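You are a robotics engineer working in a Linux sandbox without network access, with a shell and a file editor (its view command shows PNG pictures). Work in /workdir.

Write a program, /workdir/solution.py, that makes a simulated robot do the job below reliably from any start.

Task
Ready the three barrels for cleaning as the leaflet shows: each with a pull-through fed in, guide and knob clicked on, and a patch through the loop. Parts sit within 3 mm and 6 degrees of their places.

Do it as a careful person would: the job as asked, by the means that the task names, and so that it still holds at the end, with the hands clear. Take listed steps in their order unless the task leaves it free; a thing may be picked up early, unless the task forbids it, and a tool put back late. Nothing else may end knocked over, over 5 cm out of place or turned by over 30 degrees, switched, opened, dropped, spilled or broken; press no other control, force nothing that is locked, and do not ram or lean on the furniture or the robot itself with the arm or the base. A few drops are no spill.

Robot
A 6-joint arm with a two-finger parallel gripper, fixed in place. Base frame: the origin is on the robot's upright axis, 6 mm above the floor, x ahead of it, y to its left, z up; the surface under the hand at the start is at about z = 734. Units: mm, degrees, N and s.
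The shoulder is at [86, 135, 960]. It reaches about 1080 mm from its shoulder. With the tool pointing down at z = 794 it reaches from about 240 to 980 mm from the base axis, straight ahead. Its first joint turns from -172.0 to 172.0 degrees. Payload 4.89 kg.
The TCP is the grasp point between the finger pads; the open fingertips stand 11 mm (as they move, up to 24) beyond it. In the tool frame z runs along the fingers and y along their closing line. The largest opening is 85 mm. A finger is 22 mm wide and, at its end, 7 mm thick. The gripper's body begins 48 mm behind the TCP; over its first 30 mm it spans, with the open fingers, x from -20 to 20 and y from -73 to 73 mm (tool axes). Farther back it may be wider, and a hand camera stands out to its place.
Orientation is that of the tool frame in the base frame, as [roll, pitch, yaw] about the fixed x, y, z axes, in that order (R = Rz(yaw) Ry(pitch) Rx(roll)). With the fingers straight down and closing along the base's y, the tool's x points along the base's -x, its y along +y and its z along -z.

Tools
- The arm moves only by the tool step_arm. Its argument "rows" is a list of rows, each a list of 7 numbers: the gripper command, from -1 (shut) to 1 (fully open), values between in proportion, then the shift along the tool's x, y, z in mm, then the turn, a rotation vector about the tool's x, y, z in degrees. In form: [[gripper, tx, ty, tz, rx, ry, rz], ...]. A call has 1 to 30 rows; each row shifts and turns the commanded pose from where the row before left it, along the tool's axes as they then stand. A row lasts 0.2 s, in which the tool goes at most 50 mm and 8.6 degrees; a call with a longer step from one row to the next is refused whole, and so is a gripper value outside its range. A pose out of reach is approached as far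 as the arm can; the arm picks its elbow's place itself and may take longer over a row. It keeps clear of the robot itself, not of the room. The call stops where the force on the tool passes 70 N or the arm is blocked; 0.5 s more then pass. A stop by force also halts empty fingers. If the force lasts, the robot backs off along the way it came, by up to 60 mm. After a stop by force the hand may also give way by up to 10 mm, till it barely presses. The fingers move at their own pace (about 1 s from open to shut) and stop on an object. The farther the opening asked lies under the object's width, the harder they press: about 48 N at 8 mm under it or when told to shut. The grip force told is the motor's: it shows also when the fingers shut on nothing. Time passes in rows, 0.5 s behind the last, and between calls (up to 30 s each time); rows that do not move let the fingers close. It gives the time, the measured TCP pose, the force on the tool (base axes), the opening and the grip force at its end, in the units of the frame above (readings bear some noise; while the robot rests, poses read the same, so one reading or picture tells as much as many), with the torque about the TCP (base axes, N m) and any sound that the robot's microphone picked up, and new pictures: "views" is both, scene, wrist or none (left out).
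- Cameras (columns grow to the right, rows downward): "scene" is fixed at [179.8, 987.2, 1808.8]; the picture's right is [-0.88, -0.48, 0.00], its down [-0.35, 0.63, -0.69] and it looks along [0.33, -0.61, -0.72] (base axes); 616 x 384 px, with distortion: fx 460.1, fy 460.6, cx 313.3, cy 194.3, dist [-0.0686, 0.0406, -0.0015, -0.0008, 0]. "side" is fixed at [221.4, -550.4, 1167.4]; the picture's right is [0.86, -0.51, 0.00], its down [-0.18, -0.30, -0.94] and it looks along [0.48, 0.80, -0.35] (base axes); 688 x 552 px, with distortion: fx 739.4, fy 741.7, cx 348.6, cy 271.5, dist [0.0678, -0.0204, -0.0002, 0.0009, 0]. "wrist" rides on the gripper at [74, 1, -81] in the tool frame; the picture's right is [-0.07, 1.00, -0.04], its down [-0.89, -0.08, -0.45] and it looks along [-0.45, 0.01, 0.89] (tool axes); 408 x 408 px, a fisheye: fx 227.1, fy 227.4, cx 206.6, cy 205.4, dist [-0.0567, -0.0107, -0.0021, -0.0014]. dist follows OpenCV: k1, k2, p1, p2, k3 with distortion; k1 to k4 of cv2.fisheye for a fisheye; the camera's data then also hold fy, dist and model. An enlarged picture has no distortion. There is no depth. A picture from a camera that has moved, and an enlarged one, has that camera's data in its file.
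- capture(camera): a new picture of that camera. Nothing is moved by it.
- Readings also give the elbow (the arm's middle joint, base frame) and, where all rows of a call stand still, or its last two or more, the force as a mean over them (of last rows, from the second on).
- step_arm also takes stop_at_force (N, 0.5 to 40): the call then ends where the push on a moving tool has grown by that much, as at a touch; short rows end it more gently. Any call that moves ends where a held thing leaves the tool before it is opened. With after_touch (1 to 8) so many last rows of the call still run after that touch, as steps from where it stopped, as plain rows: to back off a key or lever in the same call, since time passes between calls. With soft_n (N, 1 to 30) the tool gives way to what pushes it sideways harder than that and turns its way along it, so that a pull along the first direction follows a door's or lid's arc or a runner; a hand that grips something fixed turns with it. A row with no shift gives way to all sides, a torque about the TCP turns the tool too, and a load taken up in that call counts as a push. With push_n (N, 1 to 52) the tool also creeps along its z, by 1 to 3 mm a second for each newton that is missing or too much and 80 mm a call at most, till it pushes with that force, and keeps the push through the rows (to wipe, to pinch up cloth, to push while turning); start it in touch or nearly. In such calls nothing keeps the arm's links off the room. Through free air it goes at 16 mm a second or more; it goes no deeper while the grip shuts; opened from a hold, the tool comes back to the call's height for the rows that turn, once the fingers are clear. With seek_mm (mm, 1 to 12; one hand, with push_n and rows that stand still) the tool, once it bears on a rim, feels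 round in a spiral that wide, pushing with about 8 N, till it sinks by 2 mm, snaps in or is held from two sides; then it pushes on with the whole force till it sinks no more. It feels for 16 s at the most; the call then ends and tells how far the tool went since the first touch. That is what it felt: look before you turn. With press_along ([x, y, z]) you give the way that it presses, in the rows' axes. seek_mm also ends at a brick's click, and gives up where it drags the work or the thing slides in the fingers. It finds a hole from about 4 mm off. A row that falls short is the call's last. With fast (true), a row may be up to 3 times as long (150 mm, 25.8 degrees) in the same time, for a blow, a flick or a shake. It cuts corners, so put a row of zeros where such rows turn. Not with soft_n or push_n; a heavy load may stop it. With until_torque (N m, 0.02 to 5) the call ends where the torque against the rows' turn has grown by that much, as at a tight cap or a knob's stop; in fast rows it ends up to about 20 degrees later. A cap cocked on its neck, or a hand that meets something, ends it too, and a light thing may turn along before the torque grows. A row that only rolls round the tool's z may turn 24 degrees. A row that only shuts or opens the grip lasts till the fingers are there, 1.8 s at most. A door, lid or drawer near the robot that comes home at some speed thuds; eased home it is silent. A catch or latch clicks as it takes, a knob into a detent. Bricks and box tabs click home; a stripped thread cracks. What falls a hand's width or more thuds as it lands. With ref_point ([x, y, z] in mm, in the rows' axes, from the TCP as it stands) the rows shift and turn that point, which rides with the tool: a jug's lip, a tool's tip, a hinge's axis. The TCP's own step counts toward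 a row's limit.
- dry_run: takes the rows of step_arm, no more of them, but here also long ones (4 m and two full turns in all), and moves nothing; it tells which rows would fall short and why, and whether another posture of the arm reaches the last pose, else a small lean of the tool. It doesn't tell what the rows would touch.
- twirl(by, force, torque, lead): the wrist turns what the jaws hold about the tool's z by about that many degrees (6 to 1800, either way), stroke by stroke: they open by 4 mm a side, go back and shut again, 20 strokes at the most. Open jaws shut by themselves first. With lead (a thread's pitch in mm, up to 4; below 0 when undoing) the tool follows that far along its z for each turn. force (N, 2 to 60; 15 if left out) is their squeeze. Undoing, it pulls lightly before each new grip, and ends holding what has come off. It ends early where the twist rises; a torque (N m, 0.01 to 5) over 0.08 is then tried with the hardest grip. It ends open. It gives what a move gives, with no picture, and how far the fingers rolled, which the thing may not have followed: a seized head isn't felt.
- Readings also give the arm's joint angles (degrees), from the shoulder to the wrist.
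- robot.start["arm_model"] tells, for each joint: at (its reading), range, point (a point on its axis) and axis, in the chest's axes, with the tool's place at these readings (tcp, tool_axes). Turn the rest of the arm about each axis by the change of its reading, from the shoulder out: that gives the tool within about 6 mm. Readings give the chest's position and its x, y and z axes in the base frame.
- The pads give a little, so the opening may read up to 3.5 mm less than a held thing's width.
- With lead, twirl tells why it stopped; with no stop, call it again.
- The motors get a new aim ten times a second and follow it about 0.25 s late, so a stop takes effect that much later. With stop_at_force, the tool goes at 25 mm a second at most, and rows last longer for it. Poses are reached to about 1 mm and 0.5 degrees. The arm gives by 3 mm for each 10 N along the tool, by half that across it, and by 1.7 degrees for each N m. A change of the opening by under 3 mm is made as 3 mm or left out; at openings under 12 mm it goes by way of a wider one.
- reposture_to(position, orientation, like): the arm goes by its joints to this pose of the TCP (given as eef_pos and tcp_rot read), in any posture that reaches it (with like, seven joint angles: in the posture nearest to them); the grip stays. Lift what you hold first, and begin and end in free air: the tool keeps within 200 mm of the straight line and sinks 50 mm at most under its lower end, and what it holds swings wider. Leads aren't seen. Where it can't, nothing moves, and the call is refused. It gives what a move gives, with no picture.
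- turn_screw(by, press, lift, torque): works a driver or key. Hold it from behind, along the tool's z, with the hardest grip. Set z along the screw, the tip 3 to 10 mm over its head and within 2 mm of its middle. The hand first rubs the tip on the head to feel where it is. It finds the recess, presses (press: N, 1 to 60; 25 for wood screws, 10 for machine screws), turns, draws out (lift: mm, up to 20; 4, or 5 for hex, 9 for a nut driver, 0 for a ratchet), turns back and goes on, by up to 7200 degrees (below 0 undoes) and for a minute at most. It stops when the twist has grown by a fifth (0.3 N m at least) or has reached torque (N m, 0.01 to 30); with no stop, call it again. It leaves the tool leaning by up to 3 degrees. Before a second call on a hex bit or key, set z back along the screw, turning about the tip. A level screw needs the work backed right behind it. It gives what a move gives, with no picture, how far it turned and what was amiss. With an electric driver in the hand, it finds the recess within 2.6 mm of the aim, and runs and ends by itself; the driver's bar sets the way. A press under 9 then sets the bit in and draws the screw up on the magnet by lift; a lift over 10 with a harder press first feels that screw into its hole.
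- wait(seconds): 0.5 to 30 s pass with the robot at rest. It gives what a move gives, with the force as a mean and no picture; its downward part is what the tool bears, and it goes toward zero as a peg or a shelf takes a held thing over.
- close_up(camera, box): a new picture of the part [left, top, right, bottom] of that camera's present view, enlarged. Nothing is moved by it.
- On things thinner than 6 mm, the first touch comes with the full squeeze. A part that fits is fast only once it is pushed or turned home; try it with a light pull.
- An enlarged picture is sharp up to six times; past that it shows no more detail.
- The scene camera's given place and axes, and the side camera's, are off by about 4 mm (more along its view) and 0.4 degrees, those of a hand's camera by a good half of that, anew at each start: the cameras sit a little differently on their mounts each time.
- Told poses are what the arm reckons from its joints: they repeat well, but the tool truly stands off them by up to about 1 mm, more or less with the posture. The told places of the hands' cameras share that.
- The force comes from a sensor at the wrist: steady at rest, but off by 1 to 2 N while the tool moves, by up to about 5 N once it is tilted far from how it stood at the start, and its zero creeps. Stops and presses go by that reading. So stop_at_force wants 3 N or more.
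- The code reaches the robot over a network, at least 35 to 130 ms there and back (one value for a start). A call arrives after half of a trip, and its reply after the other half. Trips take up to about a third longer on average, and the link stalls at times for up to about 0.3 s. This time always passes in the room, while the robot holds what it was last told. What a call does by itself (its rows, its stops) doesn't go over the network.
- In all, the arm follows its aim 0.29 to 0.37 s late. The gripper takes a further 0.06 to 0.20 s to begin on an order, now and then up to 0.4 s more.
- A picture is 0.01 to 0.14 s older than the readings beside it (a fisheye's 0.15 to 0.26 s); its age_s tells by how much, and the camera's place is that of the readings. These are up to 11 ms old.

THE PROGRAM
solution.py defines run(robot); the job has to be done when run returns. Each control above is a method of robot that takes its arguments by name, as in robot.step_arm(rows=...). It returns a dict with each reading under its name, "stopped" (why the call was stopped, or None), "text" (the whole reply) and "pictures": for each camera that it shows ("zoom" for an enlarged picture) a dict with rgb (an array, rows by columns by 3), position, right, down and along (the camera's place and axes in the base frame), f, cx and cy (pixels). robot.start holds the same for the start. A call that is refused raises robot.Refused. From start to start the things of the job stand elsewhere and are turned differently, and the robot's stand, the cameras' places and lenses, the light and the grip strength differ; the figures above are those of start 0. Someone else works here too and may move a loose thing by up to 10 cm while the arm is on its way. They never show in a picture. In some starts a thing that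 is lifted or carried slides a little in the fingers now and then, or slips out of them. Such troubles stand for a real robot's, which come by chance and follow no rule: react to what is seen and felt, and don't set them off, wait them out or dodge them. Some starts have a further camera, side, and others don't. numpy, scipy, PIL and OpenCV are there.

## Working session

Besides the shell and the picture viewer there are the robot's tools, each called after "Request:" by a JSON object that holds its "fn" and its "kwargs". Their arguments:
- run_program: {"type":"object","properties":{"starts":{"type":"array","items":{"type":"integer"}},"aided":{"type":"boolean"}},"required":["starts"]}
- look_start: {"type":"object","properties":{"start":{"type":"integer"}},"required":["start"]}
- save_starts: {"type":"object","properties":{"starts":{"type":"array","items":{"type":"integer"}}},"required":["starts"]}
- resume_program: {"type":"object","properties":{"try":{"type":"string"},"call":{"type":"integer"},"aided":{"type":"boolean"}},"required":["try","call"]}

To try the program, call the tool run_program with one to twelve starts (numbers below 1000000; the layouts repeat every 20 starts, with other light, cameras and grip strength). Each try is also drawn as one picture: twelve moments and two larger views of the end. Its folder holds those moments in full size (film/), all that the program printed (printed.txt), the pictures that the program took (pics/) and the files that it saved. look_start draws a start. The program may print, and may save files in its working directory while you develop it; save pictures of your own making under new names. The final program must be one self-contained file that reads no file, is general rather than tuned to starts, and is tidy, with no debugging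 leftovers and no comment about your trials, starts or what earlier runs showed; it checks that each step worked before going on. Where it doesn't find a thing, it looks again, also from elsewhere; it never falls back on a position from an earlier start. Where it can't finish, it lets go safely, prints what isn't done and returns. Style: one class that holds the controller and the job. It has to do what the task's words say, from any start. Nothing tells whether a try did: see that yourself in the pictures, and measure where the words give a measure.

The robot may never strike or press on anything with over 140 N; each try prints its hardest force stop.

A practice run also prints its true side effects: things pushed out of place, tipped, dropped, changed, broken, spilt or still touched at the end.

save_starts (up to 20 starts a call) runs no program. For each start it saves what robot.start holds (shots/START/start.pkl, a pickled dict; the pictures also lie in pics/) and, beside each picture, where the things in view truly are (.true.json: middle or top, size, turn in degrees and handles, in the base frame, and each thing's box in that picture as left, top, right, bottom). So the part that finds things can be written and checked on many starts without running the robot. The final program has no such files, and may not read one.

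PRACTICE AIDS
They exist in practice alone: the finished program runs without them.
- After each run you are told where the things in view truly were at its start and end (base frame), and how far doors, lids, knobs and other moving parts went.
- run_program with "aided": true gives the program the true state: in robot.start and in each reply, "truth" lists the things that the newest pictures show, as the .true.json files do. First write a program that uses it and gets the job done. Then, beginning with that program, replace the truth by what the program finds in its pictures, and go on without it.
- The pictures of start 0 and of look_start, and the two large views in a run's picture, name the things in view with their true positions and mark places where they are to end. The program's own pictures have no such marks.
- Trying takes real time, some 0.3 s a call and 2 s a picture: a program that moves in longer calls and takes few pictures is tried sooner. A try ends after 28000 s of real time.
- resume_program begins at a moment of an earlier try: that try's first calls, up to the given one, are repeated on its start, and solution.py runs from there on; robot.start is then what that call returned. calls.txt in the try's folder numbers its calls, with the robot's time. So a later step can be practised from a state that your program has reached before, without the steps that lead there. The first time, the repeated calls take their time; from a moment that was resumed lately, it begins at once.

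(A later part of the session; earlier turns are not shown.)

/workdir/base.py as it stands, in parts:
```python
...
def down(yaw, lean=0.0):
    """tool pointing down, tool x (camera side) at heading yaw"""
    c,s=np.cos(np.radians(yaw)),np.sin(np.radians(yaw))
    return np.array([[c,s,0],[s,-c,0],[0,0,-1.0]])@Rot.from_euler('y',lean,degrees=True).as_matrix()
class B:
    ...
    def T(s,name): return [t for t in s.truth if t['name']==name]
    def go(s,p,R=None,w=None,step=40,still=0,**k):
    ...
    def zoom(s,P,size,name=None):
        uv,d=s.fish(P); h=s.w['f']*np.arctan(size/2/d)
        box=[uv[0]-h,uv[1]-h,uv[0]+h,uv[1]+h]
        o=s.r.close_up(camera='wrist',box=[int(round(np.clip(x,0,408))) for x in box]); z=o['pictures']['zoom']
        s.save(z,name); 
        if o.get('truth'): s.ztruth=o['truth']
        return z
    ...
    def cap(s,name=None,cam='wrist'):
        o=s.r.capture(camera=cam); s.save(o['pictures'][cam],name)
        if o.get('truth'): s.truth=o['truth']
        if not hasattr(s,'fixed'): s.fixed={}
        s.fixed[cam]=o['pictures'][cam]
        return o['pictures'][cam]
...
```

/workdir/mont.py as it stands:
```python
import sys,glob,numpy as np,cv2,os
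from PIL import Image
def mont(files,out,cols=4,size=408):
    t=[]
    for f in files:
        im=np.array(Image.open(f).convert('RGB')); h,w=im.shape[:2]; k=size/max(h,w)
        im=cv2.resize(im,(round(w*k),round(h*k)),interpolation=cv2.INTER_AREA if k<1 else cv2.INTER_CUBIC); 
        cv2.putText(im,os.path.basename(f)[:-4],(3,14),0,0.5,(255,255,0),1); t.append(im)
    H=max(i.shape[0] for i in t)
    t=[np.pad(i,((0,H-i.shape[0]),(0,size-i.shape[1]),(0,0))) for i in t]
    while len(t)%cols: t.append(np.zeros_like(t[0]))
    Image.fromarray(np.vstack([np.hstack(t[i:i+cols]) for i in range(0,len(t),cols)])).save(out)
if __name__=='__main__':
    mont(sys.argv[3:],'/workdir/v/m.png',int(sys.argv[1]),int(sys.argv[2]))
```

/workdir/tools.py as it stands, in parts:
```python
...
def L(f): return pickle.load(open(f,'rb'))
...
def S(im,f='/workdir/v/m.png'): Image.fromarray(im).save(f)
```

```bash
cd /workdir/runs/; cd $(ls -d 0* | tail -1); pwd; python3 ../../mont.py 3 408 l0.png l1.png l2.png
```

```text
/workdir/runs/014_start0
```

View /workdir/v/m.png

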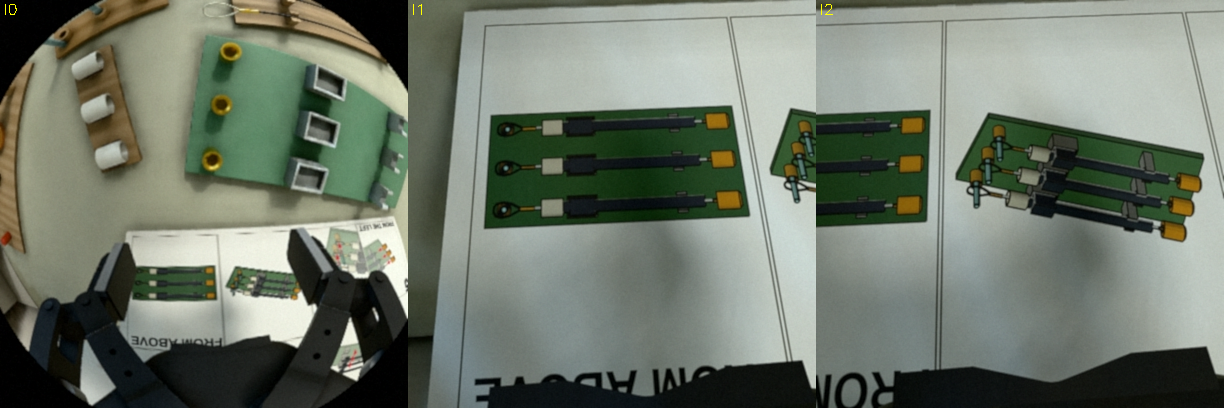

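```bash
cd /workdir; cat > e.py <<'EOF'
def run(robot):
    b=B(robot)
    b.go([800,-40,870],down(180,0),still=2); z=b.zoom([900,-40,790],130,'l1')
    for i,uv in enumerate(((140,168),(210,165),(285,162))):
        d=np.array([(uv[0]-z['cx'])/z['f'],(uv[1]-z['cy'])/z['f'],1])@np.array([z['right'],z['down'],z['along']])
        b.zoom(z['position']+d/np.linalg.norm(d)*230,(52,95,52)[i],'m%d'%i)
EOF
cat base.py e.py > solution.py
```

```text
(no output)
```

Request:
{"fn": "run_program", "kwargs": {"starts": [0], "aided": true}}

```text
start 0: the program ran to its end; ended at 3 s after 5 calls; force stops 0; side effects: none; picture: runs/015_start0/film.png
truly, at the start (base frame, mm): cleaning stand middle [753.0, 162.0, 758.0], turned -103.0 degrees; pistol barrel middle [667.0, 471.0, 757.0], turned -86.0 degrees; pull-through middle [557.0, 161.0, 757.0], turned 1.0 degrees; rolled patch middle [569.0, -37.0, 768.0], turned -85.0 degrees; pistol barrel middle [710.0, 472.0, 757.0], turned -92.0 degrees; pull-through middle [585.0, 161.0, 757.0], turned -179.0 degrees; rolled patch middle [588.0, -95.0, 768.0], turned 24.0 degrees; pistol barrel middle [772.0, 492.0, 757.0], turned -84.0 degrees; pull-through middle [616.0, 162.0, 757.0], turned 1.0 degrees; rolled patch middle [611.0, -145.0, 768.0], turned 24.0 degrees; bore guide middle [657.0, -105.0, 753.0], turned -81.0 degrees; pull knob middle [578.0, 479.0, 754.0], turned 144.0 degrees; bore guide middle [707.0, -97.0, 753.0], turned -81.0 degrees; pull knob middle [570.0, 423.0, 754.0], turned 170.0 degrees; bore guide middle [757.0, -89.0, 753.0], turned -81.0 degrees; pull knob middle [561.0, 366.0, 754.0], turned 170.0 degrees
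truly, at the end (base frame, mm): cleaning stand middle [753.0, 162.0, 758.0], turned -103.0 degrees; pistol barrel middle [667.0, 471.0, 757.0], turned -86.0 degrees; pull-through middle [557.0, 161.0, 757.0], turned 1.0 degrees; rolled patch middle [569.0, -37.0, 768.0], turned -85.0 degrees; pistol barrel middle [710.0, 472.0, 757.0], turned -92.0 degrees; pull-through middle [585.0, 161.0, 757.0], turned -179.0 degrees; rolled patch middle [588.0, -95.0, 768.0], turned 24.0 degrees; pistol barrel middle [772.0, 492.0, 757.0], turned -84.0 degrees; pull-through middle [616.0, 162.0, 757.0], turned 1.0 degrees; rolled patch middle [611.0, -145.0, 768.0], turned 24.0 degrees; bore guide middle [657.0, -105.0, 753.0], turned -81.0 degrees; pull knob middle [578.0, 479.0, 754.0], turned 144.0 degrees; bore guide middle [707.0, -97.0, 753.0], turned -81.0 degrees; pull knob middle [570.0, 423.0, 754.0], turned 170.0 degrees; bore guide middle [757.0, -89.0, 753.0], turned -81.0 degrees; pull knob middle [561.0, 366.0, 754.0], turned 170.0 degrees
```

```bash
cd /workdir; cat > t.py <<'EOF'
from tools import *
d='runs/015_start0/'; a=L(d+'m1.pkl')
g=a['rgb'].astype(float)[...,2]; th=(np.median(g[g>100])+20)/2
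big=cv2.resize(g,None,fx=4,fy=4,interpolation=cv2.INTER_CUBIC)
cs,_=cv2.findContours((big<th).astype(np.uint8),cv2.RETR_EXTERNAL,cv2.CHAIN_APPROX_NONE); c=max(cs,key=cv2.contourArea)
q=cv2.approxPolyDP(c,40,True)[:,0].astype(float); c=c[:,0].astype(float); ls=[]
for i in range(4):
    p0,p1=q[i],q[(i+1)%4]; t=(p1-p0)/np.linalg.norm(p1-p0); n=np.array([-t[1],t[0]]); s=(c-p0)@t
    m=(abs((c-p0)@n)<12)&(s>30)&(s<np.linalg.norm(p1-p0)-30); v=cv2.fitLine(c[m].astype(np.float32),cv2.DIST_L2,0,.01,.01).ravel(); ls.append(np.cross([v[2],v[3],1],[v[0],v[1],0]))
q=np.array([np.cross(ls[i-1],ls[i]) for i in range(4)]); q=(q[:,:2]/q[:,2:]+.5)/4-.5
src=np.array([[(-1 if x>204 else 1)*169.5,(1 if y>204 else -1)*73] for x,y in q]); Hm=cv2.getPerspectiveTransform(src.astype(np.float32),q.astype(np.float32))
out=[]
for n,xr in (('m0',(20,175)),('m2',(-175,-20))):
    z=L(d+n+'.pkl'); X,Y=np.meshgrid(np.arange(*xr,0.1),np.arange(-16,16,0.1))
    uv=cv2.perspectiveTransform(np.stack([X,Y],-1),Hm); uv=(uv-[a['cx'],a['cy']])/a['f']*z['f']+[z['cx'],z['cy']]
    im=cv2.remap(z['rgb'],*uv.astype(np.float32).transpose(2,0,1),cv2.INTER_CUBIC); im=(255*(im/255)**.55).astype(np.uint8)
    for x in range(xr[0],xr[1],5): u=int((x-xr[0])*10); cv2.line(im,(u,0),(u,50),(255,0,255)); cv2.putText(im,str(x),(u,12),0,.4,(255,255,255))
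    out.append(im)
S(np.vstack(out))
EOF
python3 t.py
```

```text
(no output)
```

View /workdir/v/m.png

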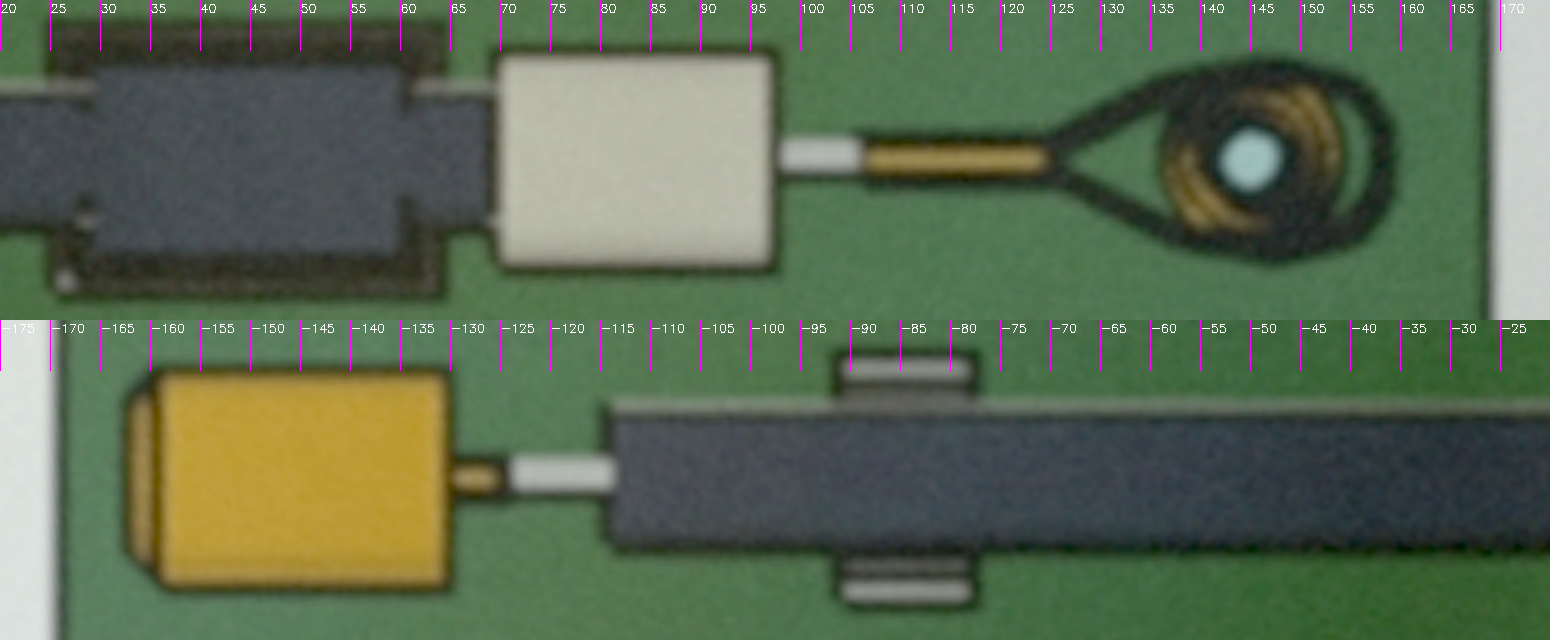

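```bash
cd /workdir; grep -h "stopped in" runs/005*/printed.txt | cut -c100-600 | head -1; mkdir -p src; cat > src/a_geom.py <<'EOF'
"""Ready three barrels for cleaning: barrels, guides, pull-throughs, knobs, patches, in the leaflet's order.

Poses are 4x4 matrices in the base frame (mm). Every part has its axis along its own x. Shapes are given at
their nominal size; the kit's true scale is measured on the stand. Things are found by colour and outline in the
wrist camera's pictures, and then placed exactly by fitting the edges of their shapes.
"""
from types import SimpleNamespace as Record

import cv2
import numpy as np
from scipy.spatial.transform import Rotation

X, Y, Z = np.eye(3)
inv, norm = np.linalg.inv, np.linalg.norm


# ---------------------------------------------------------------- poses

def pose(position=(0, 0, 0), axes=np.eye(3)):
    result = np.eye(4)
    result[:3, :3], result[:3, 3] = axes, position
    return result


def turn(vector):
    """The rotation matrix of a rotation vector in degrees."""
    return Rotation.from_rotvec(vector, degrees=True).as_matrix()


def turn_vector(axes):
    return Rotation.from_matrix(axes).as_rotvec(degrees=True)


def apply(frame, points):
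    return np.asarray(points, float) @ frame[:3, :3].T + frame[:3, 3]


def shifted(frame, by):
    return pose(frame[:3, 3] + by, frame[:3, :3])


def swung(frame, vector, pivot):
    """The frame, turned about a point."""
    rotation = turn(vector)
    return pose(pivot + rotation @ (frame[:3, 3] - pivot), rotation @ frame[:3, :3])


def unit(v):
    return v / np.maximum(norm(v, axis=-1, keepdims=True), 1e-9)


def heading(degrees):
    return turn(Z * degrees)[:, 0]


def heading_of(v):
    return np.degrees(np.arctan2(v[1], v[0]))


def angle(a, b):
    return np.degrees(np.arctan2(norm(np.cross(a, b)), np.dot(a, b)))


def axes_along(x, up=Z):
    """Axes with the given x, whose z is as near to up as it can be."""
    x = unit(np.asarray(x, float))
    y = np.cross(up, x)
    y = unit(y if norm(y) > 1e-3 else np.cross(X, x))
    return np.column_stack([x, y, np.cross(x, y)])


# ---------------------------------------------------------------- shapes

def box(low, high, frame=np.eye(4)):
    low, high = np.minimum(low, high), np.maximum(low, high)
    return Record(frame=frame @ pose((low + high) / 2), half=(high - low) / 2, outer=None)


def turned(outer, inner=None, frame=np.eye(4)):
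    """A solid of revolution about x, from (x, radius) points of its outside and of its hole."""
    return Record(frame=frame, outer=np.array(outer, float), inner=None if inner is None else np.array(inner, float))


def wire(a, b, radius):
    a, b = np.array(a, float), np.array(b, float)
    return turned([(0, radius), (norm(b - a), radius)], frame=pose(a, axes_along(b - a)))


def distance_to(solids, points):
    """About how far the points are outside the solids; below zero inside."""
    nearest = np.full(points.shape[:-1], np.inf)
    for solid in solids:
        local = (points - solid.frame[:3, 3]) @ solid.frame[:3, :3]
        if solid.outer is None:
            gap = (np.abs(local) - solid.half).max(-1)
        else:
            x, radius = local[..., 0], np.hypot(local[..., 1], local[..., 2])
            ends = np.maximum(solid.outer[0, 0] - x, x - solid.outer[-1, 0])
            gap = np.maximum(radius - np.interp(x, *solid.outer.T), ends)
            if solid.inner is not None:
                gap = np.maximum(gap, np.interp(x, *solid.inner.T, left=-99, right=-99) - radius)
        nearest = np.minimum(nearest, gap)
    return nearest


def edges_of(solid, spacing):
    """Rows of point, tangent and signed radius. A radius marks the outline of a cylinder about that point."""
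    def spread(low, high, least=3, most=24):
        count = int(np.clip((high - low) / spacing, least, most))
        return low + (np.arange(count) + 0.5) * (high - low) / count

    rows = []
    if solid.outer is None:
        for k, along in enumerate((X, Y, Z)):
            for signs in ((0, 1, 1), (0, 1, -1), (0, -1, 1), (0, -1, -1)):
                corner = solid.half * np.roll(signs, k)
                rows += [[*(corner + t * along), *along, 0] for t in spread(-solid.half[k], solid.half[k])]
    else:
        for (x0, r0), (x1, r1) in zip(solid.outer, solid.outer[1:]):
            if r0 == r1:
                rows += [[x, 0, 0, *X, r] for x in spread(x0, x1, most=50) for r in (r0, -r0)]
        for x, r in [*solid.outer, *([] if solid.inner is None else solid.inner)]:
            if r > 1:
                for a in spread(0, 2 * np.pi * r, 16, 48) / r:
                    rows.append([x, r * np.cos(a), r * np.sin(a), 0, -np.sin(a), np.cos(a), 0])
    rows = np.array(rows)
    return np.column_stack([apply(solid.frame, rows[:, :3]), rows[:, 3:6] @ solid.frame[:3, :3].T, rows[:, 6]])


def shape(solids, spacing=1.5):
    return Record(solids=solids, edges=np.vstack([edges_of(solid, spacing) for solid in solids]))


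LANES = (52, 0, -52)
PLATE_TOP, BORE_HEIGHT = 12, 46
POCKET_X, FORK_X, CUP_X = 46.5, -85.5, 149.5
UPRIGHT = axes_along(Z)
LOOP = [(120, 0.8), (132, 7.2), (142, 9.6), (150, 7.6), (154.4, 2.6)]
LOOP = [(x, y, 0) for x, y in LOOP] + [(x, -y, 0) for x, y in LOOP[::-1]]
POCKETS = [box((POCKET_X - 19.7, y - 13.7, PLATE_TOP), (POCKET_X + 19.7, y + 13.7, 36)) for y in LANES]
FORKS = [box((FORK_X - 7, y + 9.3 * s, PLATE_TOP), (FORK_X + 7, y + 12.3 * s, 49.3)) for y in LANES for s in (1, -1)]
CUPS = [turned([(PLATE_TOP, 9.2), (33, 9.2)], [(31, 5.4), (33, 7.4)], pose((CUP_X, y, 0), UPRIGHT)) for y in LANES]
FERRULE, CRIMP = turned([(-156, 1.1), (-155, 2), (-136, 2)]), turned([(100, 2.25), (120, 2.25)])
SHAPES = {
    'stand': shape([box((-173.5, -74.5, 0), (173.5, 74.5, PLATE_TOP)), *POCKETS, *FORKS, *CUPS], 3),
    'barrel': shape([turned([(-100, 7), (48, 7)]), box((48, -10, -21), (80, 10, 10)), turned([(80, 7), (100, 7)])]),
    'guide': shape([turned([(-14.5, 11), (14.5, 11)], [(-14.5, 9.2), (14.5, 9.2)])]),
    'pull-through': shape([FERRULE, turned([(-136, 1.5), (100, 1.5)]), CRIMP,
                           *[wire(a, b, 0.8) for a, b in zip(LOOP, LOOP[1:])]]),
    'knob': shape([turned([(-16.5, 8.3), (-13.5, 11.3), (16.5, 11.3)], [(13.5, 2.3), (16.5, 5.3)])]),
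    'patch': shape([turned([(-26.5, 4.5), (26.5, 4.5)])]),
}
EOF
cat > e.py <<'EOF'
def H(y): return down(y)[:,0]
def run(robot):
    b=B(robot); b.cap(cam='scene'); T=b.truth; json.dump(T,open('truth.json','w')); t=T[0]; z0=t['foot_top_z'][0]
    def cam(P,yaw,h,off,size,name,lean=0):
        R=down(yaw,lean); c=np.array(P,float)+[0,0,h]+H(yaw)*off
        if abs(yaw-cam.y)>150: b.go((c-R@b.camp+b.cp)/2,down(180))
        cam.y=yaw
        b.go(c-R@b.camp,R,still=2,step=50); b.zoom(P,size,name)
    cam.y=180
    for i,(x,y) in enumerate(((590,-90),(590,220),(590,530),(820,530),(840,220),(860,-90))): cam([x,y,750],180,370,110,330,'sv%d'%i)
    o=np.array(t['centre']); ex=H(t['yaw']); ey=H(t['yaw']+90)
    b.g=30/42.5-1
    cam(o+ex*95,t['yaw']+360,190,70,150,'st0'); b.zoom(b.p+b.R@[11,0,6],55,'pads')
    cam(o+ex*95,t['yaw']+180,190,70,150,'st1')
    cam(o-ex*20,t['yaw']+270,190,110,170,'st2')
EOF
cat base.py e.py > solution.py
```

```text
 0.1 t 7.0 ["stopped in row 18: the force on the tool changed by as much as was asked; the commanded pose now lies on the row's line, as far along as the tool got"]
```

Request:
{"fn": "run_program", "kwargs": {"starts": [0,2,3,5,6,8,10,11,14,15,16,19], "aided": true}}

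```text
start 0: the program ran to its end; ended at 28 s after 21 calls; force stops 0; side effects: none; picture: runs/016_start0/film.png
truly, at the start (base frame, mm): cleaning stand middle [753.0, 162.0, 758.0], turned -103.0 degrees; pistol barrel middle [667.0, 471.0, 757.0], turned -86.0 degrees; pull-through middle [557.0, 161.0, 757.0], turned 1.0 degrees; rolled patch middle [569.0, -37.0, 768.0], turned -85.0 degrees; pistol barrel middle [710.0, 472.0, 757.0], turned -92.0 degrees; pull-through middle [585.0, 161.0, 757.0], turned -179.0 degrees; rolled patch middle [588.0, -95.0, 768.0], turned 24.0 degrees; pistol barrel middle [772.0, 492.0, 757.0], turned -84.0 degrees; pull-through middle [616.0, 162.0, 757.0], turned 1.0 degrees; rolled patch middle [611.0, -145.0, 768.0], turned 24.0 degrees; bore guide middle [657.0, -105.0, 753.0], turned -81.0 degrees; pull knob middle [578.0, 479.0, 754.0], turned 144.0 degrees; bore guide middle [707.0, -97.0, 753.0], turned -81.0 degrees; pull knob middle [570.0, 423.0, 754.0], turned 170.0 degrees; bore guide middle [757.0, -89.0, 753.0], turned -81.0 degrees; pull knob middle [561.0, 366.0, 754.0], turned 170.0 degrees
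truly, at the end (base frame, mm): cleaning stand middle [753.0, 162.0, 758.0], turned -103.0 degrees; pistol barrel middle [667.0, 471.0, 757.0], turned -86.0 degrees; pull-through middle [557.0, 161.0, 757.0], turned 1.0 degrees; rolled patch middle [569.0, -37.0, 768.0], turned -85.0 degrees; pistol barrel middle [710.0, 472.0, 757.0], turned -92.0 degrees; pull-through middle [585.0, 161.0, 757.0], turned -179.0 degrees; rolled patch middle [588.0, -95.0, 768.0], turned 24.0 degrees; pistol barrel middle [772.0, 492.0, 757.0], turned -84.0 degrees; pull-through middle [616.0, 162.0, 757.0], turned 1.0 degrees; rolled patch middle [611.0, -145.0, 768.0], turned 24.0 degrees; bore guide middle [657.0, -105.0, 753.0], turned -81.0 degrees; pull knob middle [578.0, 479.0, 754.0], turned 144.0 degrees; bore guide middle [707.0, -97.0, 753.0], turned -81.0 degrees; pull knob middle [570.0, 423.0, 754.0], turned 170.0 degrees; bore guide middle [757.0, -89.0, 753.0], turned -81.0 degrees; pull knob middle [561.0, 366.0, 754.0], turned 170.0 degrees

start 2: the program ran to its end; ended at 30 s after 21 calls; force stops 0; side effects: none; picture: runs/016_start2/film.png
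truly, at the start (base frame, mm): cleaning stand middle [841.0, 234.0, 756.0], turned -91.0 degrees; pistol barrel middle [811.0, 560.0, 755.0], turned -92.0 degrees; pull-through middle [663.0, 246.0, 756.0], turned -179.0 degrees; rolled patch middle [708.0, -11.0, 767.0], turned -132.0 degrees; pistol barrel middle [872.0, 544.0, 755.0], turned -88.0 degrees; pull-through middle [696.0, 247.0, 756.0], turned 1.0 degrees; rolled patch middle [709.0, -35.0, 767.0], turned 89.0 degrees; pistol barrel middle [923.0, 557.0, 755.0], turned -92.0 degrees; pull-through middle [729.0, 247.0, 756.0], turned 1.0 degrees; rolled patch middle [726.0, -96.0, 767.0], turned -158.0 degrees; bore guide middle [659.0, 584.0, 749.0], turned -168.0 degrees; pull knob middle [798.0, -38.0, 752.0], turned 18.0 degrees; bore guide middle [670.0, 529.0, 749.0], turned -168.0 degrees; pull knob middle [855.0, -29.0, 752.0], turned 100.0 degrees; bore guide middle [681.0, 474.0, 749.0], turned -168.0 degrees; pull knob middle [912.0, -21.0, 752.0], turned 100.0 degrees
truly, at the end (base frame, mm): cleaning stand middle [841.0, 234.0, 756.0], turned -91.0 degrees; pistol barrel middle [811.0, 560.0, 755.0], turned -92.0 degrees; pull-through middle [663.0, 246.0, 756.0], turned -179.0 degrees; rolled patch middle [708.0, -11.0, 767.0], turned -132.0 degrees; pistol barrel middle [872.0, 544.0, 755.0], turned -88.0 degrees; pull-through middle [696.0, 247.0, 756.0], turned 1.0 degrees; rolled patch middle [709.0, -35.0, 767.0], turned 89.0 degrees; pistol barrel middle [923.0, 557.0, 755.0], turned -92.0 degrees; pull-through middle [729.0, 247.0, 756.0], turned 1.0 degrees; rolled patch middle [726.0, -96.0, 767.0], turned -158.0 degrees; bore guide middle [659.0, 584.0, 749.0], turned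 -168.0 degrees; pull knob middle [798.0, -38.0, 752.0], turned 18.0 degrees; bore guide middle [670.0, 529.0, 749.0], turned -168.0 degrees; pull knob middle [855.0, -29.0, 752.0], turned 100.0 degrees; bore guide middle [681.0, 474.0, 749.0], turned -168.0 degrees; pull knob middle [912.0, -21.0, 752.0], turned 100.0 degrees

start 3: the program ran to its end; ended at 31 s after 21 calls; force stops 0; side effects: none; picture: runs/016_start3/film.png
truly, at the start (base frame, mm): cleaning stand middle [792.0, 230.0, 766.0], turned -79.0 degrees; pistol barrel middle [688.0, 510.0, 764.0], turned -76.0 degrees; pull-through middle [606.0, 156.0, 765.0], turned 2.0 degrees; rolled patch middle [697.0, -60.0, 775.0], turned 39.0 degrees; pistol barrel middle [735.0, 522.0, 764.0], turned -76.0 degrees; pull-through middle [635.0, 157.0, 765.0], turned 2.0 degrees; rolled patch middle [698.0, -84.0, 775.0], turned 176.0 degrees; pistol barrel middle [783.0, 533.0, 764.0], turned -76.0 degrees; pull-through middle [663.0, 158.0, 765.0], turned 2.0 degrees; rolled patch middle [695.0, -141.0, 775.0], turned -44.0 degrees; bore guide middle [813.0, -119.0, 761.0], turned 83.0 degrees; pull knob middle [611.0, 551.0, 762.0], turned -177.0 degrees; bore guide middle [866.0, -105.0, 760.0], turned -81.0 degrees; pull knob middle [614.0, 488.0, 762.0], turned -177.0 degrees; bore guide middle [920.0, -97.0, 760.0], turned -81.0 degrees; pull knob middle [617.0, 426.0, 762.0], turned -177.0 degrees
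truly, at the end (base frame, mm): cleaning stand middle [792.0, 230.0, 766.0], turned -79.0 degrees; pistol barrel middle [688.0, 510.0, 764.0], turned -76.0 degrees; pull-through middle [606.0, 156.0, 765.0], turned 2.0 degrees; rolled patch middle [697.0, -60.0, 775.0], turned 39.0 degrees; pistol barrel middle [735.0, 522.0, 764.0], turned -76.0 degrees; pull-through middle [635.0, 157.0, 765.0], turned 2.0 degrees; rolled patch middle [698.0, -84.0, 775.0], turned 176.0 degrees; pistol barrel middle [783.0, 533.0, 764.0], turned -76.0 degrees; pull-through middle [663.0, 158.0, 765.0], turned 2.0 degrees; rolled patch middle [695.0, -141.0, 775.0], turned -44.0 degrees; bore guide middle [813.0, -119.0, 761.0], turned 83.0 degrees; pull knob middle [611.0, 551.0, 762.0], turned -177.0 degrees; bore guide middle [866.0, -105.0, 760.0], turned -81.0 degrees; pull knob middle [614.0, 488.0, 762.0], turned -177.0 degrees; bore guide middle [920.0, -97.0, 760.0], turned -81.0 degrees; pull knob middle [617.0, 426.0, 762.0], turned -177.0 degrees

start 5: the program ran to its end; ended at 30 s after 21 calls; force stops 0; side effects: none; picture: runs/016_start5/film.png
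truly, at the start (base frame, mm): cleaning stand middle [843.0, 253.0, 774.0], turned -83.0 degrees; pistol barrel middle [801.0, 574.0, 773.0], turned -88.0 degrees; pull-through middle [657.0, 264.0, 774.0], turned -177.0 degrees; rolled patch middle [666.0, 67.0, 785.0], turned 42.0 degrees; pistol barrel middle [855.0, 575.0, 773.0], turned -88.0 degrees; pull-through middle [690.0, 265.0, 774.0], turned 3.0 degrees; rolled patch middle [648.0, 8.0, 785.0], turned 19.0 degrees; pistol barrel middle [910.0, 577.0, 773.0], turned -88.0 degrees; pull-through middle [721.0, 267.0, 774.0], turned 3.0 degrees; rolled patch middle [663.0, -34.0, 785.0], turned -168.0 degrees; bore guide middle [751.0, -86.0, 769.0], turned -76.0 degrees; pull knob middle [685.0, 611.0, 769.0], turned -1.0 degrees; bore guide middle [682.0, 498.0, 769.0], turned -158.0 degrees; pull knob middle [684.0, 555.0, 769.0], turned -1.0 degrees; bore guide middle [848.0, -43.0, 769.0], turned -56.0 degrees; pull knob middle [800.0, -65.0, 769.0], turned 115.0 degrees
truly, at the end (base frame, mm): cleaning stand middle [843.0, 253.0, 774.0], turned -83.0 degrees; pistol barrel middle [801.0, 574.0, 773.0], turned -88.0 degrees; pull-through middle [657.0, 264.0, 774.0], turned -177.0 degrees; rolled patch middle [666.0, 67.0, 785.0], turned 42.0 degrees; pistol barrel middle [855.0, 575.0, 773.0], turned -88.0 degrees; pull-through middle [690.0, 265.0, 774.0], turned 3.0 degrees; rolled patch middle [648.0, 8.0, 785.0], turned 19.0 degrees; pistol barrel middle [910.0, 577.0, 773.0], turned -88.0 degrees; pull-through middle [721.0, 267.0, 774.0], turned 3.0 degrees; rolled patch middle [663.0, -34.0, 785.0], turned -168.0 degrees; bore guide middle [751.0, -86.0, 769.0], turned -76.0 degrees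; pull knob middle [685.0, 611.0, 769.0], turned -1.0 degrees; bore guide middle [682.0, 498.0, 769.0], turned -158.0 degrees; pull knob middle [684.0, 555.0, 769.0], turned -1.0 degrees; bore guide middle [848.0, -43.0, 769.0], turned -56.0 degrees; pull knob middle [800.0, -65.0, 769.0], turned 115.0 degrees

start 6: the program ran to its end; ended at 29 s after 21 calls; force stops 0; side effects: none; picture: runs/016_start6/film.png
truly, at the start (base frame, mm): cleaning stand middle [841.0, 208.0, 757.0], turned -92.0 degrees; pistol barrel middle [739.0, 524.0, 756.0], turned -87.0 degrees; pull-through middle [654.0, 209.0, 756.0], turned 3.0 degrees; rolled patch middle [695.0, -40.0, 768.0], turned -76.0 degrees; pistol barrel middle [794.0, 527.0, 756.0], turned -87.0 degrees; pull-through middle [685.0, 211.0, 756.0], turned 3.0 degrees; rolled patch middle [712.0, -111.0, 768.0], turned 2.0 degrees; pistol barrel middle [849.0, 530.0, 756.0], turned -87.0 degrees; pull-through middle [717.0, 213.0, 756.0], turned 3.0 degrees; rolled patch middle [724.0, -159.0, 768.0], turned -23.0 degrees; bore guide middle [615.0, 558.0, 751.0], turned -175.0 degrees; pull knob middle [836.0, -28.0, 751.0], turned -79.0 degrees; bore guide middle [621.0, 509.0, 751.0], turned -173.0 degrees; pull knob middle [892.0, -16.0, 751.0], turned -79.0 degrees; bore guide middle [627.0, 459.0, 751.0], turned -172.0 degrees; pull knob middle [949.0, -4.0, 751.0], turned -79.0 degrees
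truly, at the end (base frame, mm): cleaning stand middle [841.0, 208.0, 757.0], turned -92.0 degrees; pistol barrel middle [739.0, 524.0, 756.0], turned -87.0 degrees; pull-through middle [654.0, 209.0, 756.0], turned 3.0 degrees; rolled patch middle [695.0, -40.0, 768.0], turned -76.0 degrees; pistol barrel middle [794.0, 527.0, 756.0], turned -87.0 degrees; pull-through middle [685.0, 211.0, 756.0], turned 3.0 degrees; rolled patch middle [712.0, -111.0, 768.0], turned 2.0 degrees; pistol barrel middle [849.0, 530.0, 756.0], turned -87.0 degrees; pull-through middle [717.0, 213.0, 756.0], turned 3.0 degrees; rolled patch middle [724.0, -159.0, 768.0], turned -23.0 degrees; bore guide middle [615.0, 558.0, 751.0], turned -175.0 degrees; pull knob middle [836.0, -28.0, 751.0], turned -79.0 degrees; bore guide middle [621.0, 509.0, 751.0], turned -173.0 degrees; pull knob middle [892.0, -16.0, 751.0], turned -79.0 degrees; bore guide middle [627.0, 459.0, 751.0], turned -172.0 degrees; pull knob middle [949.0, -4.0, 751.0], turned -79.0 degrees

start 8: the program ran to its end; ended at 31 s after 21 calls; force stops 0; side effects: none; picture: runs/016_start8/film.png
truly, at the start (base frame, mm): cleaning stand middle [837.0, 244.0, 769.0], turned -86.0 degrees; pistol barrel middle [794.0, 541.0, 767.0], turned -93.0 degrees; pull-through middle [645.0, 253.0, 768.0], turned -174.0 degrees; rolled patch middle [792.0, -31.0, 778.0], turned 31.0 degrees; pistol barrel middle [844.0, 538.0, 767.0], turned -93.0 degrees; pull-through middle [675.0, 256.0, 768.0], turned 6.0 degrees; rolled patch middle [739.0, -58.0, 778.0], turned 137.0 degrees; pistol barrel middle [894.0, 535.0, 767.0], turned -93.0 degrees; pull-through middle [704.0, 259.0, 768.0],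 turned 6.0 degrees; rolled patch middle [746.0, -88.0, 778.0], turned 83.0 degrees; bore guide middle [859.0, 4.0, 763.0], turned -96.0 degrees; pull knob middle [641.0, 576.0, 764.0], turned -167.0 degrees; bore guide middle [916.0, 23.0, 763.0], turned -95.0 degrees; pull knob middle [653.0, 519.0, 764.0], turned -162.0 degrees; bore guide middle [968.0, -7.0, 763.0], turned 24.0 degrees; pull knob middle [669.0, 450.0, 764.0], turned -167.0 degrees
truly, at the end (base frame, mm): cleaning stand middle [837.0, 244.0, 769.0], turned -86.0 degrees; pistol barrel middle [794.0, 541.0, 767.0], turned -93.0 degrees; pull-through middle [645.0, 253.0, 768.0], turned -174.0 degrees; rolled patch middle [792.0, -31.0, 778.0], turned 31.0 degrees; pistol barrel middle [844.0, 538.0, 767.0], turned -93.0 degrees; pull-through middle [675.0, 256.0, 768.0], turned 6.0 degrees; rolled patch middle [739.0, -58.0, 778.0], turned 137.0 degrees; pistol barrel middle [894.0, 535.0, 767.0], turned -93.0 degrees; pull-through middle [704.0, 259.0, 768.0], turned 6.0 degrees; rolled patch middle [746.0, -88.0, 778.0], turned 83.0 degrees; bore guide middle [859.0, 4.0, 763.0], turned -96.0 degrees; pull knob middle [641.0, 576.0, 764.0], turned -167.0 degrees; bore guide middle [916.0, 23.0, 763.0], turned -95.0 degrees; pull knob middle [653.0, 519.0, 764.0], turned -162.0 degrees; bore guide middle [968.0, -7.0, 763.0], turned 24.0 degrees; pull knob middle [669.0, 450.0, 764.0], turned -167.0 degrees

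start 10: the program ran to its end; ended at 28 s after 21 calls; force stops 0; side effects: none; picture: runs/016_start10/film.png
truly, at the start (base frame, mm): cleaning stand middle [834.0, 283.0, 766.0], turned -78.0 degrees; pistol barrel middle [732.0, 544.0, 765.0], turned -71.0 degrees; pull-through middle [661.0, 242.0, 765.0], turned -163.0 degrees; rolled patch middle [701.0, -14.0, 775.0], turned 15.0 degrees; pistol barrel middle [778.0, 560.0, 765.0], turned -71.0 degrees; pull-through middle [689.0, 250.0, 765.0], turned 17.0 degrees; rolled patch middle [721.0, -51.0, 775.0], turned 141.0 degrees; pistol barrel middle [823.0, 576.0, 765.0], turned -71.0 degrees; pull-through middle [716.0, 258.0, 765.0], turned 17.0 degrees; rolled patch middle [722.0, -84.0, 775.0], turned 119.0 degrees; bore guide middle [874.0, 22.0, 762.0], turned -97.0 degrees; pull knob middle [650.0, 651.0, 762.0], turned -19.0 degrees; bore guide middle [927.0, 16.0, 762.0], turned -97.0 degrees; pull knob middle [631.0, 594.0, 762.0], turned -19.0 degrees; bore guide middle [980.0, 10.0, 762.0], turned -97.0 degrees; pull knob middle [612.0, 537.0, 762.0], turned -19.0 degrees
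truly, at the end (base frame, mm): cleaning stand middle [834.0, 283.0, 766.0], turned -78.0 degrees; pistol barrel middle [732.0, 544.0, 765.0], turned -71.0 degrees; pull-through middle [661.0, 242.0, 765.0], turned -163.0 degrees; rolled patch middle [701.0, -14.0, 775.0], turned 15.0 degrees; pistol barrel middle [778.0, 560.0, 765.0], turned -71.0 degrees; pull-through middle [689.0, 250.0, 765.0], turned 17.0 degrees; rolled patch middle [721.0, -51.0, 775.0], turned 141.0 degrees; pistol barrel middle [823.0, 576.0, 765.0], turned -71.0 degrees; pull-through middle [716.0, 258.0, 765.0], turned 17.0 degrees; rolled patch middle [722.0, -84.0, 775.0], turned 119.0 degrees; bore guide middle [874.0, 22.0, 762.0], turned -97.0 degrees; pull knob middle [650.0, 651.0, 762.0], turned -19.0 degrees; bore guide middle [927.0, 16.0, 762.0], turned -97.0 degrees; pull knob middle [631.0, 594.0, 762.0], turned -19.0 degrees; bore guide middle [980.0, 10.0, 762.0], turned -97.0 degrees; pull knob middle [612.0, 537.0, 762.0], turned -19.0 degrees

start 11: the program ran to its end; ended at 30 s after 21 calls; force stops 0; side effects: none; picture: runs/016_start11/film.png
truly, at the start (base frame, mm): cleaning stand middle [806.0, 86.0, 759.0], turned -87.0 degrees; pistol barrel middle [780.0, 438.0, 758.0], turned -95.0 degrees; pull-through middle [612.0, 111.0, 759.0], turned -5.0 degrees; rolled patch middle [642.0, -135.0, 769.0], turned 179.0 degrees; pistol barrel middle [831.0, 446.0, 758.0], turned -94.0 degrees; pull-through middle [639.0, 108.0, 759.0], turned 175.0 degrees; rolled patch middle [686.0, -185.0, 769.0], turned -37.0 degrees; pistol barrel middle [879.0, 443.0, 758.0], turned -94.0 degrees; pull-through middle [667.0, 106.0, 759.0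], turned -5.0 degrees; rolled patch middle [704.0, -215.0, 769.0], turned -151.0 degrees; bore guide middle [753.0, -171.0, 755.0], turned -122.0 degrees; pull knob middle [655.0, 503.0, 755.0], turned 175.0 degrees; bore guide middle [803.0, -162.0, 755.0], turned -80.0 degrees; pull knob middle [651.0, 453.0, 755.0], turned 173.0 degrees; bore guide middle [852.0, -153.0, 755.0], turned -170.0 degrees; pull knob middle [642.0, 388.0, 755.0], turned 173.0 degrees
truly, at the end (base frame, mm): cleaning stand middle [806.0, 86.0, 759.0], turned -87.0 degrees; pistol barrel middle [780.0, 438.0, 758.0], turned -95.0 degrees; pull-through middle [612.0, 111.0, 759.0], turned -5.0 degrees; rolled patch middle [642.0, -135.0, 769.0], turned 179.0 degrees; pistol barrel middle [831.0, 446.0, 758.0], turned -94.0 degrees; pull-through middle [639.0, 108.0, 759.0], turned 175.0 degrees; rolled patch middle [686.0, -185.0, 769.0], turned -37.0 degrees; pistol barrel middle [879.0, 443.0, 758.0], turned -94.0 degrees; pull-through middle [667.0, 106.0, 759.0], turned -5.0 degrees; rolled patch middle [704.0, -215.0, 769.0], turned -151.0 degrees; bore guide middle [753.0, -171.0, 755.0], turned -122.0 degrees; pull knob middle [655.0, 503.0, 755.0], turned 175.0 degrees; bore guide middle [803.0, -162.0, 755.0], turned -80.0 degrees; pull knob middle [651.0, 453.0, 755.0], turned 173.0 degrees; bore guide middle [852.0, -153.0, 755.0], turned -170.0 degrees; pull knob middle [642.0, 388.0, 755.0], turned 173.0 degrees

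start 14: the program ran to its end; ended at 29 s after 21 calls; force stops 0; side effects: none; picture: runs/016_start14/film.png
truly, at the start (base frame, mm): cleaning stand middle [674.0, 282.0, 766.0], turned -82.0 degrees; pistol barrel middle [586.0, 587.0, 765.0], turned -82.0 degrees; pull-through middle [500.0, 258.0, 766.0], turned 7.0 degrees; rolled patch middle [532.0, 4.0, 777.0], turned 78.0 degrees; pistol barrel middle [642.0, 595.0, 765.0], turned -82.0 degrees; pull-through middle [532.0, 262.0, 766.0], turned 7.0 degrees; rolled patch middle [524.0, -49.0, 777.0], turned -56.0 degrees; pistol barrel middle [697.0, 603.0, 765.0], turned -82.0 degrees; pull-through middle [564.0, 266.0, 766.0], turned 7.0 degrees; rolled patch middle [557.0, -99.0, 777.0], turned 24.0 degrees; bore guide middle [675.0, -35.0, 760.0], turned -47.0 degrees; pull knob middle [470.0, 650.0, 761.0], turned -179.0 degrees; bore guide middle [711.0, -1.0, 760.0], turned -47.0 degrees; pull knob middle [472.0, 594.0, 761.0], turned -179.0 degrees; bore guide middle [747.0, 33.0, 760.0], turned -47.0 degrees; pull knob middle [474.0, 539.0, 761.0], turned -179.0 degrees
truly, at the end (base frame, mm): cleaning stand middle [674.0, 282.0, 766.0], turned -82.0 degrees; pistol barrel middle [586.0, 587.0, 765.0], turned -82.0 degrees; pull-through middle [500.0, 258.0, 766.0], turned 7.0 degrees; rolled patch middle [532.0, 4.0, 777.0], turned 78.0 degrees; pistol barrel middle [642.0, 595.0, 765.0], turned -82.0 degrees; pull-through middle [532.0, 262.0, 766.0], turned 7.0 degrees; rolled patch middle [524.0, -49.0, 777.0], turned -56.0 degrees; pistol barrel middle [697.0, 603.0, 765.0], turned -82.0 degrees; pull-through middle [564.0, 266.0, 766.0], turned 7.0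 degrees; rolled patch middle [557.0, -99.0, 777.0], turned 24.0 degrees; bore guide middle [675.0, -35.0, 760.0], turned -47.0 degrees; pull knob middle [470.0, 650.0, 761.0], turned -179.0 degrees; bore guide middle [711.0, -1.0, 760.0], turned -47.0 degrees; pull knob middle [472.0, 594.0, 761.0], turned -179.0 degrees; bore guide middle [747.0, 33.0, 760.0], turned -47.0 degrees; pull knob middle [474.0, 539.0, 761.0], turned -179.0 degrees

start 15: the program ran to its end; ended at 32 s after 21 calls; force stops 0; side effects: none; picture: runs/016_start15/film.png
truly, at the start (base frame, mm): cleaning stand middle [733.0, 250.0, 755.0], turned -73.0 degrees; pistol barrel middle [680.0, 595.0, 754.0], turned -117.0 degrees; pull-through middle [518.0, 338.0, 755.0], turned -173.0 degrees; rolled patch middle [584.0, 10.0, 765.0], turned -127.0 degrees; pistol barrel middle [722.0, 573.0, 754.0], turned -117.0 degrees; pull-through middle [545.0, 342.0, 755.0], turned -173.0 degrees; rolled patch middle [618.0, -60.0, 765.0], turned 128.0 degrees; pistol barrel middle [765.0, 551.0, 754.0], turned -117.0 degrees; pull-through middle [573.0, 345.0, 755.0], turned -173.0 degrees; rolled patch middle [650.0, -56.0, 765.0], turned -160.0 degrees; bore guide middle [708.0, 1.0, 751.0], turned 78.0 degrees; pull knob middle [520.0, 646.0, 751.0], turned 16.0 degrees; bore guide middle [759.0, -10.0, 751.0], turned 78.0 degrees; pull knob middle [537.0, 589.0, 751.0], turned 16.0 degrees; bore guide middle [809.0, -21.0, 751.0], turned 78.0 degrees; pull knob middle [553.0, 533.0, 751.0], turned 16.0 degrees
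truly, at the end (base frame, mm): cleaning stand middle [733.0, 250.0, 755.0], turned -73.0 degrees; pistol barrel middle [680.0, 595.0, 754.0], turned -117.0 degrees; pull-through middle [518.0, 338.0, 755.0], turned -173.0 degrees; rolled patch middle [584.0, 10.0, 765.0], turned -127.0 degrees; pistol barrel middle [722.0, 573.0, 754.0], turned -117.0 degrees; pull-through middle [545.0, 342.0, 755.0], turned -173.0 degrees; rolled patch middle [618.0, -60.0, 765.0], turned 128.0 degrees; pistol barrel middle [765.0, 551.0, 754.0], turned -117.0 degrees; pull-through middle [573.0, 345.0, 755.0], turned -173.0 degrees; rolled patch middle [650.0, -56.0, 765.0], turned -160.0 degrees; bore guide middle [708.0, 1.0, 751.0], turned 78.0 degrees; pull knob middle [520.0, 646.0, 751.0], turned 16.0 degrees; bore guide middle [759.0, -10.0, 751.0], turned 78.0 degrees; pull knob middle [537.0, 589.0, 751.0], turned 16.0 degrees; bore guide middle [809.0, -21.0, 751.0], turned 78.0 degrees; pull knob middle [553.0, 533.0, 751.0], turned 16.0 degrees

start 16: the program ran to its end; ended at 28 s after 21 calls; force stops 0; side effects: none; picture: runs/016_start16/film.png
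truly, at the start (base frame, mm): cleaning stand middle [749.0, 249.0, 763.0], turned -86.0 degrees; pistol barrel middle [718.0, 572.0, 762.0], turned -83.0 degrees; pull-through middle [569.0, 277.0, 763.0], turned -176.0 degrees; rolled patch middle [587.0, -8.0, 774.0], turned -180.0 degrees; pistol barrel middle [770.0, 589.0, 762.0], turned -84.0 degrees; pull-through middle [600.0, 279.0, 763.0], turned -176.0 degrees; rolled patch middle [582.0, -48.0, 774.0], turned -81.0 degrees; pistol barrel middle [825.0, 584.0, 762.0], turned -83.0 degrees; pull-through middle [632.0, 281.0, 763.0], turned 4.0 degrees; rolled patch middle [611.0, -131.0, 774.0], turned 82.0 degrees; bore guide middle [751.0, -19.0, 757.0], turned 108.0 degrees; pull knob middle [617.0, 540.0, 759.0], turned -87.0 degrees; bore guide middle [613.0, 590.0, 759.0], turned -176.0 degrees; pull knob middle [610.0, 640.0, 759.0], turned -87.0 degrees; bore guide middle [812.0, 1.0, 757.0], turned 108.0 degrees; pull knob middle [689.0, -38.0, 758.0], turned 107.0 degrees
truly, at the end (base frame, mm): cleaning stand middle [749.0, 249.0, 763.0], turned -86.0 degrees; pistol barrel middle [718.0, 572.0, 762.0], turned -83.0 degrees; pull-through middle [569.0, 277.0, 763.0], turned -176.0 degrees; rolled patch middle [587.0, -8.0, 774.0], turned -180.0 degrees; pistol barrel middle [770.0, 589.0, 762.0], turned -84.0 degrees; pull-through middle [600.0, 279.0, 763.0], turned -176.0 degrees; rolled patch middle [582.0, -48.0, 774.0], turned -81.0 degrees; pistol barrel middle [825.0, 584.0, 762.0], turned -83.0 degrees; pull-through middle [632.0, 281.0, 763.0], turned 4.0 degrees; rolled patch middle [611.0, -131.0, 774.0], turned 82.0 degrees; bore guide middle [751.0, -19.0, 757.0], turned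 108.0 degrees; pull knob middle [617.0, 540.0, 759.0], turned -87.0 degrees; bore guide middle [613.0, 590.0, 759.0], turned -176.0 degrees; pull knob middle [610.0, 640.0, 759.0], turned -87.0 degrees; bore guide middle [812.0, 1.0, 757.0], turned 108.0 degrees; pull knob middle [689.0, -38.0, 758.0], turned 107.0 degrees

start 19: the program ran to its end; ended at 29 s after 21 calls; force stops 0; side effects: none; picture: runs/016_start19/film.png
truly, at the start (base frame, mm): cleaning stand middle [824.0, 95.0, 769.0], turned -89.0 degrees; pistol barrel middle [759.0, 457.0, 768.0], turned -86.0 degrees; pull-through middle [604.0, 159.0, 769.0], turned 0.0 degrees; rolled patch middle [702.0, -144.0, 779.0], turned -149.0 degrees; pistol barrel middle [810.0, 461.0, 768.0], turned -86.0 degrees; pull-through middle [634.0, 159.0, 769.0], turned 0.0 degrees; rolled patch middle [668.0, -196.0, 779.0], turned 144.0 degrees; pistol barrel middle [861.0, 465.0, 768.0], turned -86.0 degrees; pull-through middle [663.0, 159.0, 769.0], turned 0.0 degrees; rolled patch middle [684.0, -216.0, 779.0], turned 81.0 degrees; bore guide middle [770.0, -170.0, 765.0], turned 103.0 degrees; pull knob middle [659.0, 516.0, 764.0], turned 8.0 degrees; bore guide middle [819.0, -159.0, 765.0], turned 103.0 degrees; pull knob middle [672.0, 459.0, 764.0], turned 8.0 degrees; bore guide middle [868.0, -147.0, 765.0], turned 103.0 degrees; pull knob middle [685.0, 402.0, 764.0], turned 8.0 degrees
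truly, at the end (base frame, mm): cleaning stand middle [824.0, 95.0, 769.0], turned -89.0 degrees; pistol barrel middle [759.0, 457.0, 768.0], turned -86.0 degrees; pull-through middle [604.0, 159.0, 769.0], turned 0.0 degrees; rolled patch middle [702.0, -144.0, 779.0], turned -149.0 degrees; pistol barrel middle [810.0, 461.0, 768.0], turned -86.0 degrees; pull-through middle [634.0, 159.0, 769.0], turned 0.0 degrees; rolled patch middle [668.0, -196.0, 779.0], turned 144.0 degrees; pistol barrel middle [861.0, 465.0, 768.0], turned -86.0 degrees; pull-through middle [663.0, 159.0, 769.0], turned 0.0 degrees; rolled patch middle [684.0, -216.0, 779.0], turned 81.0 degrees; bore guide middle [770.0, -170.0, 765.0], turned 103.0 degrees; pull knob middle [659.0, 516.0, 764.0], turned 8.0 degrees; bore guide middle [819.0, -159.0, 765.0], turned 103.0 degrees; pull knob middle [672.0, 459.0, 764.0], turned 8.0 degrees; bore guide middle [868.0, -147.0, 765.0], turned 103.0 degrees; pull knob middle [685.0, 402.0, 764.0], turned 8.0 degrees
```

```bash
cd /workdir; ls runs | tail -12 | tr '\n' ' '
```

```text
016_start0 016_start10 016_start11 016_start14 016_start15 016_start16 016_start19 016_start2 016_start3 016_start5 016_start6 016_start8 
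```

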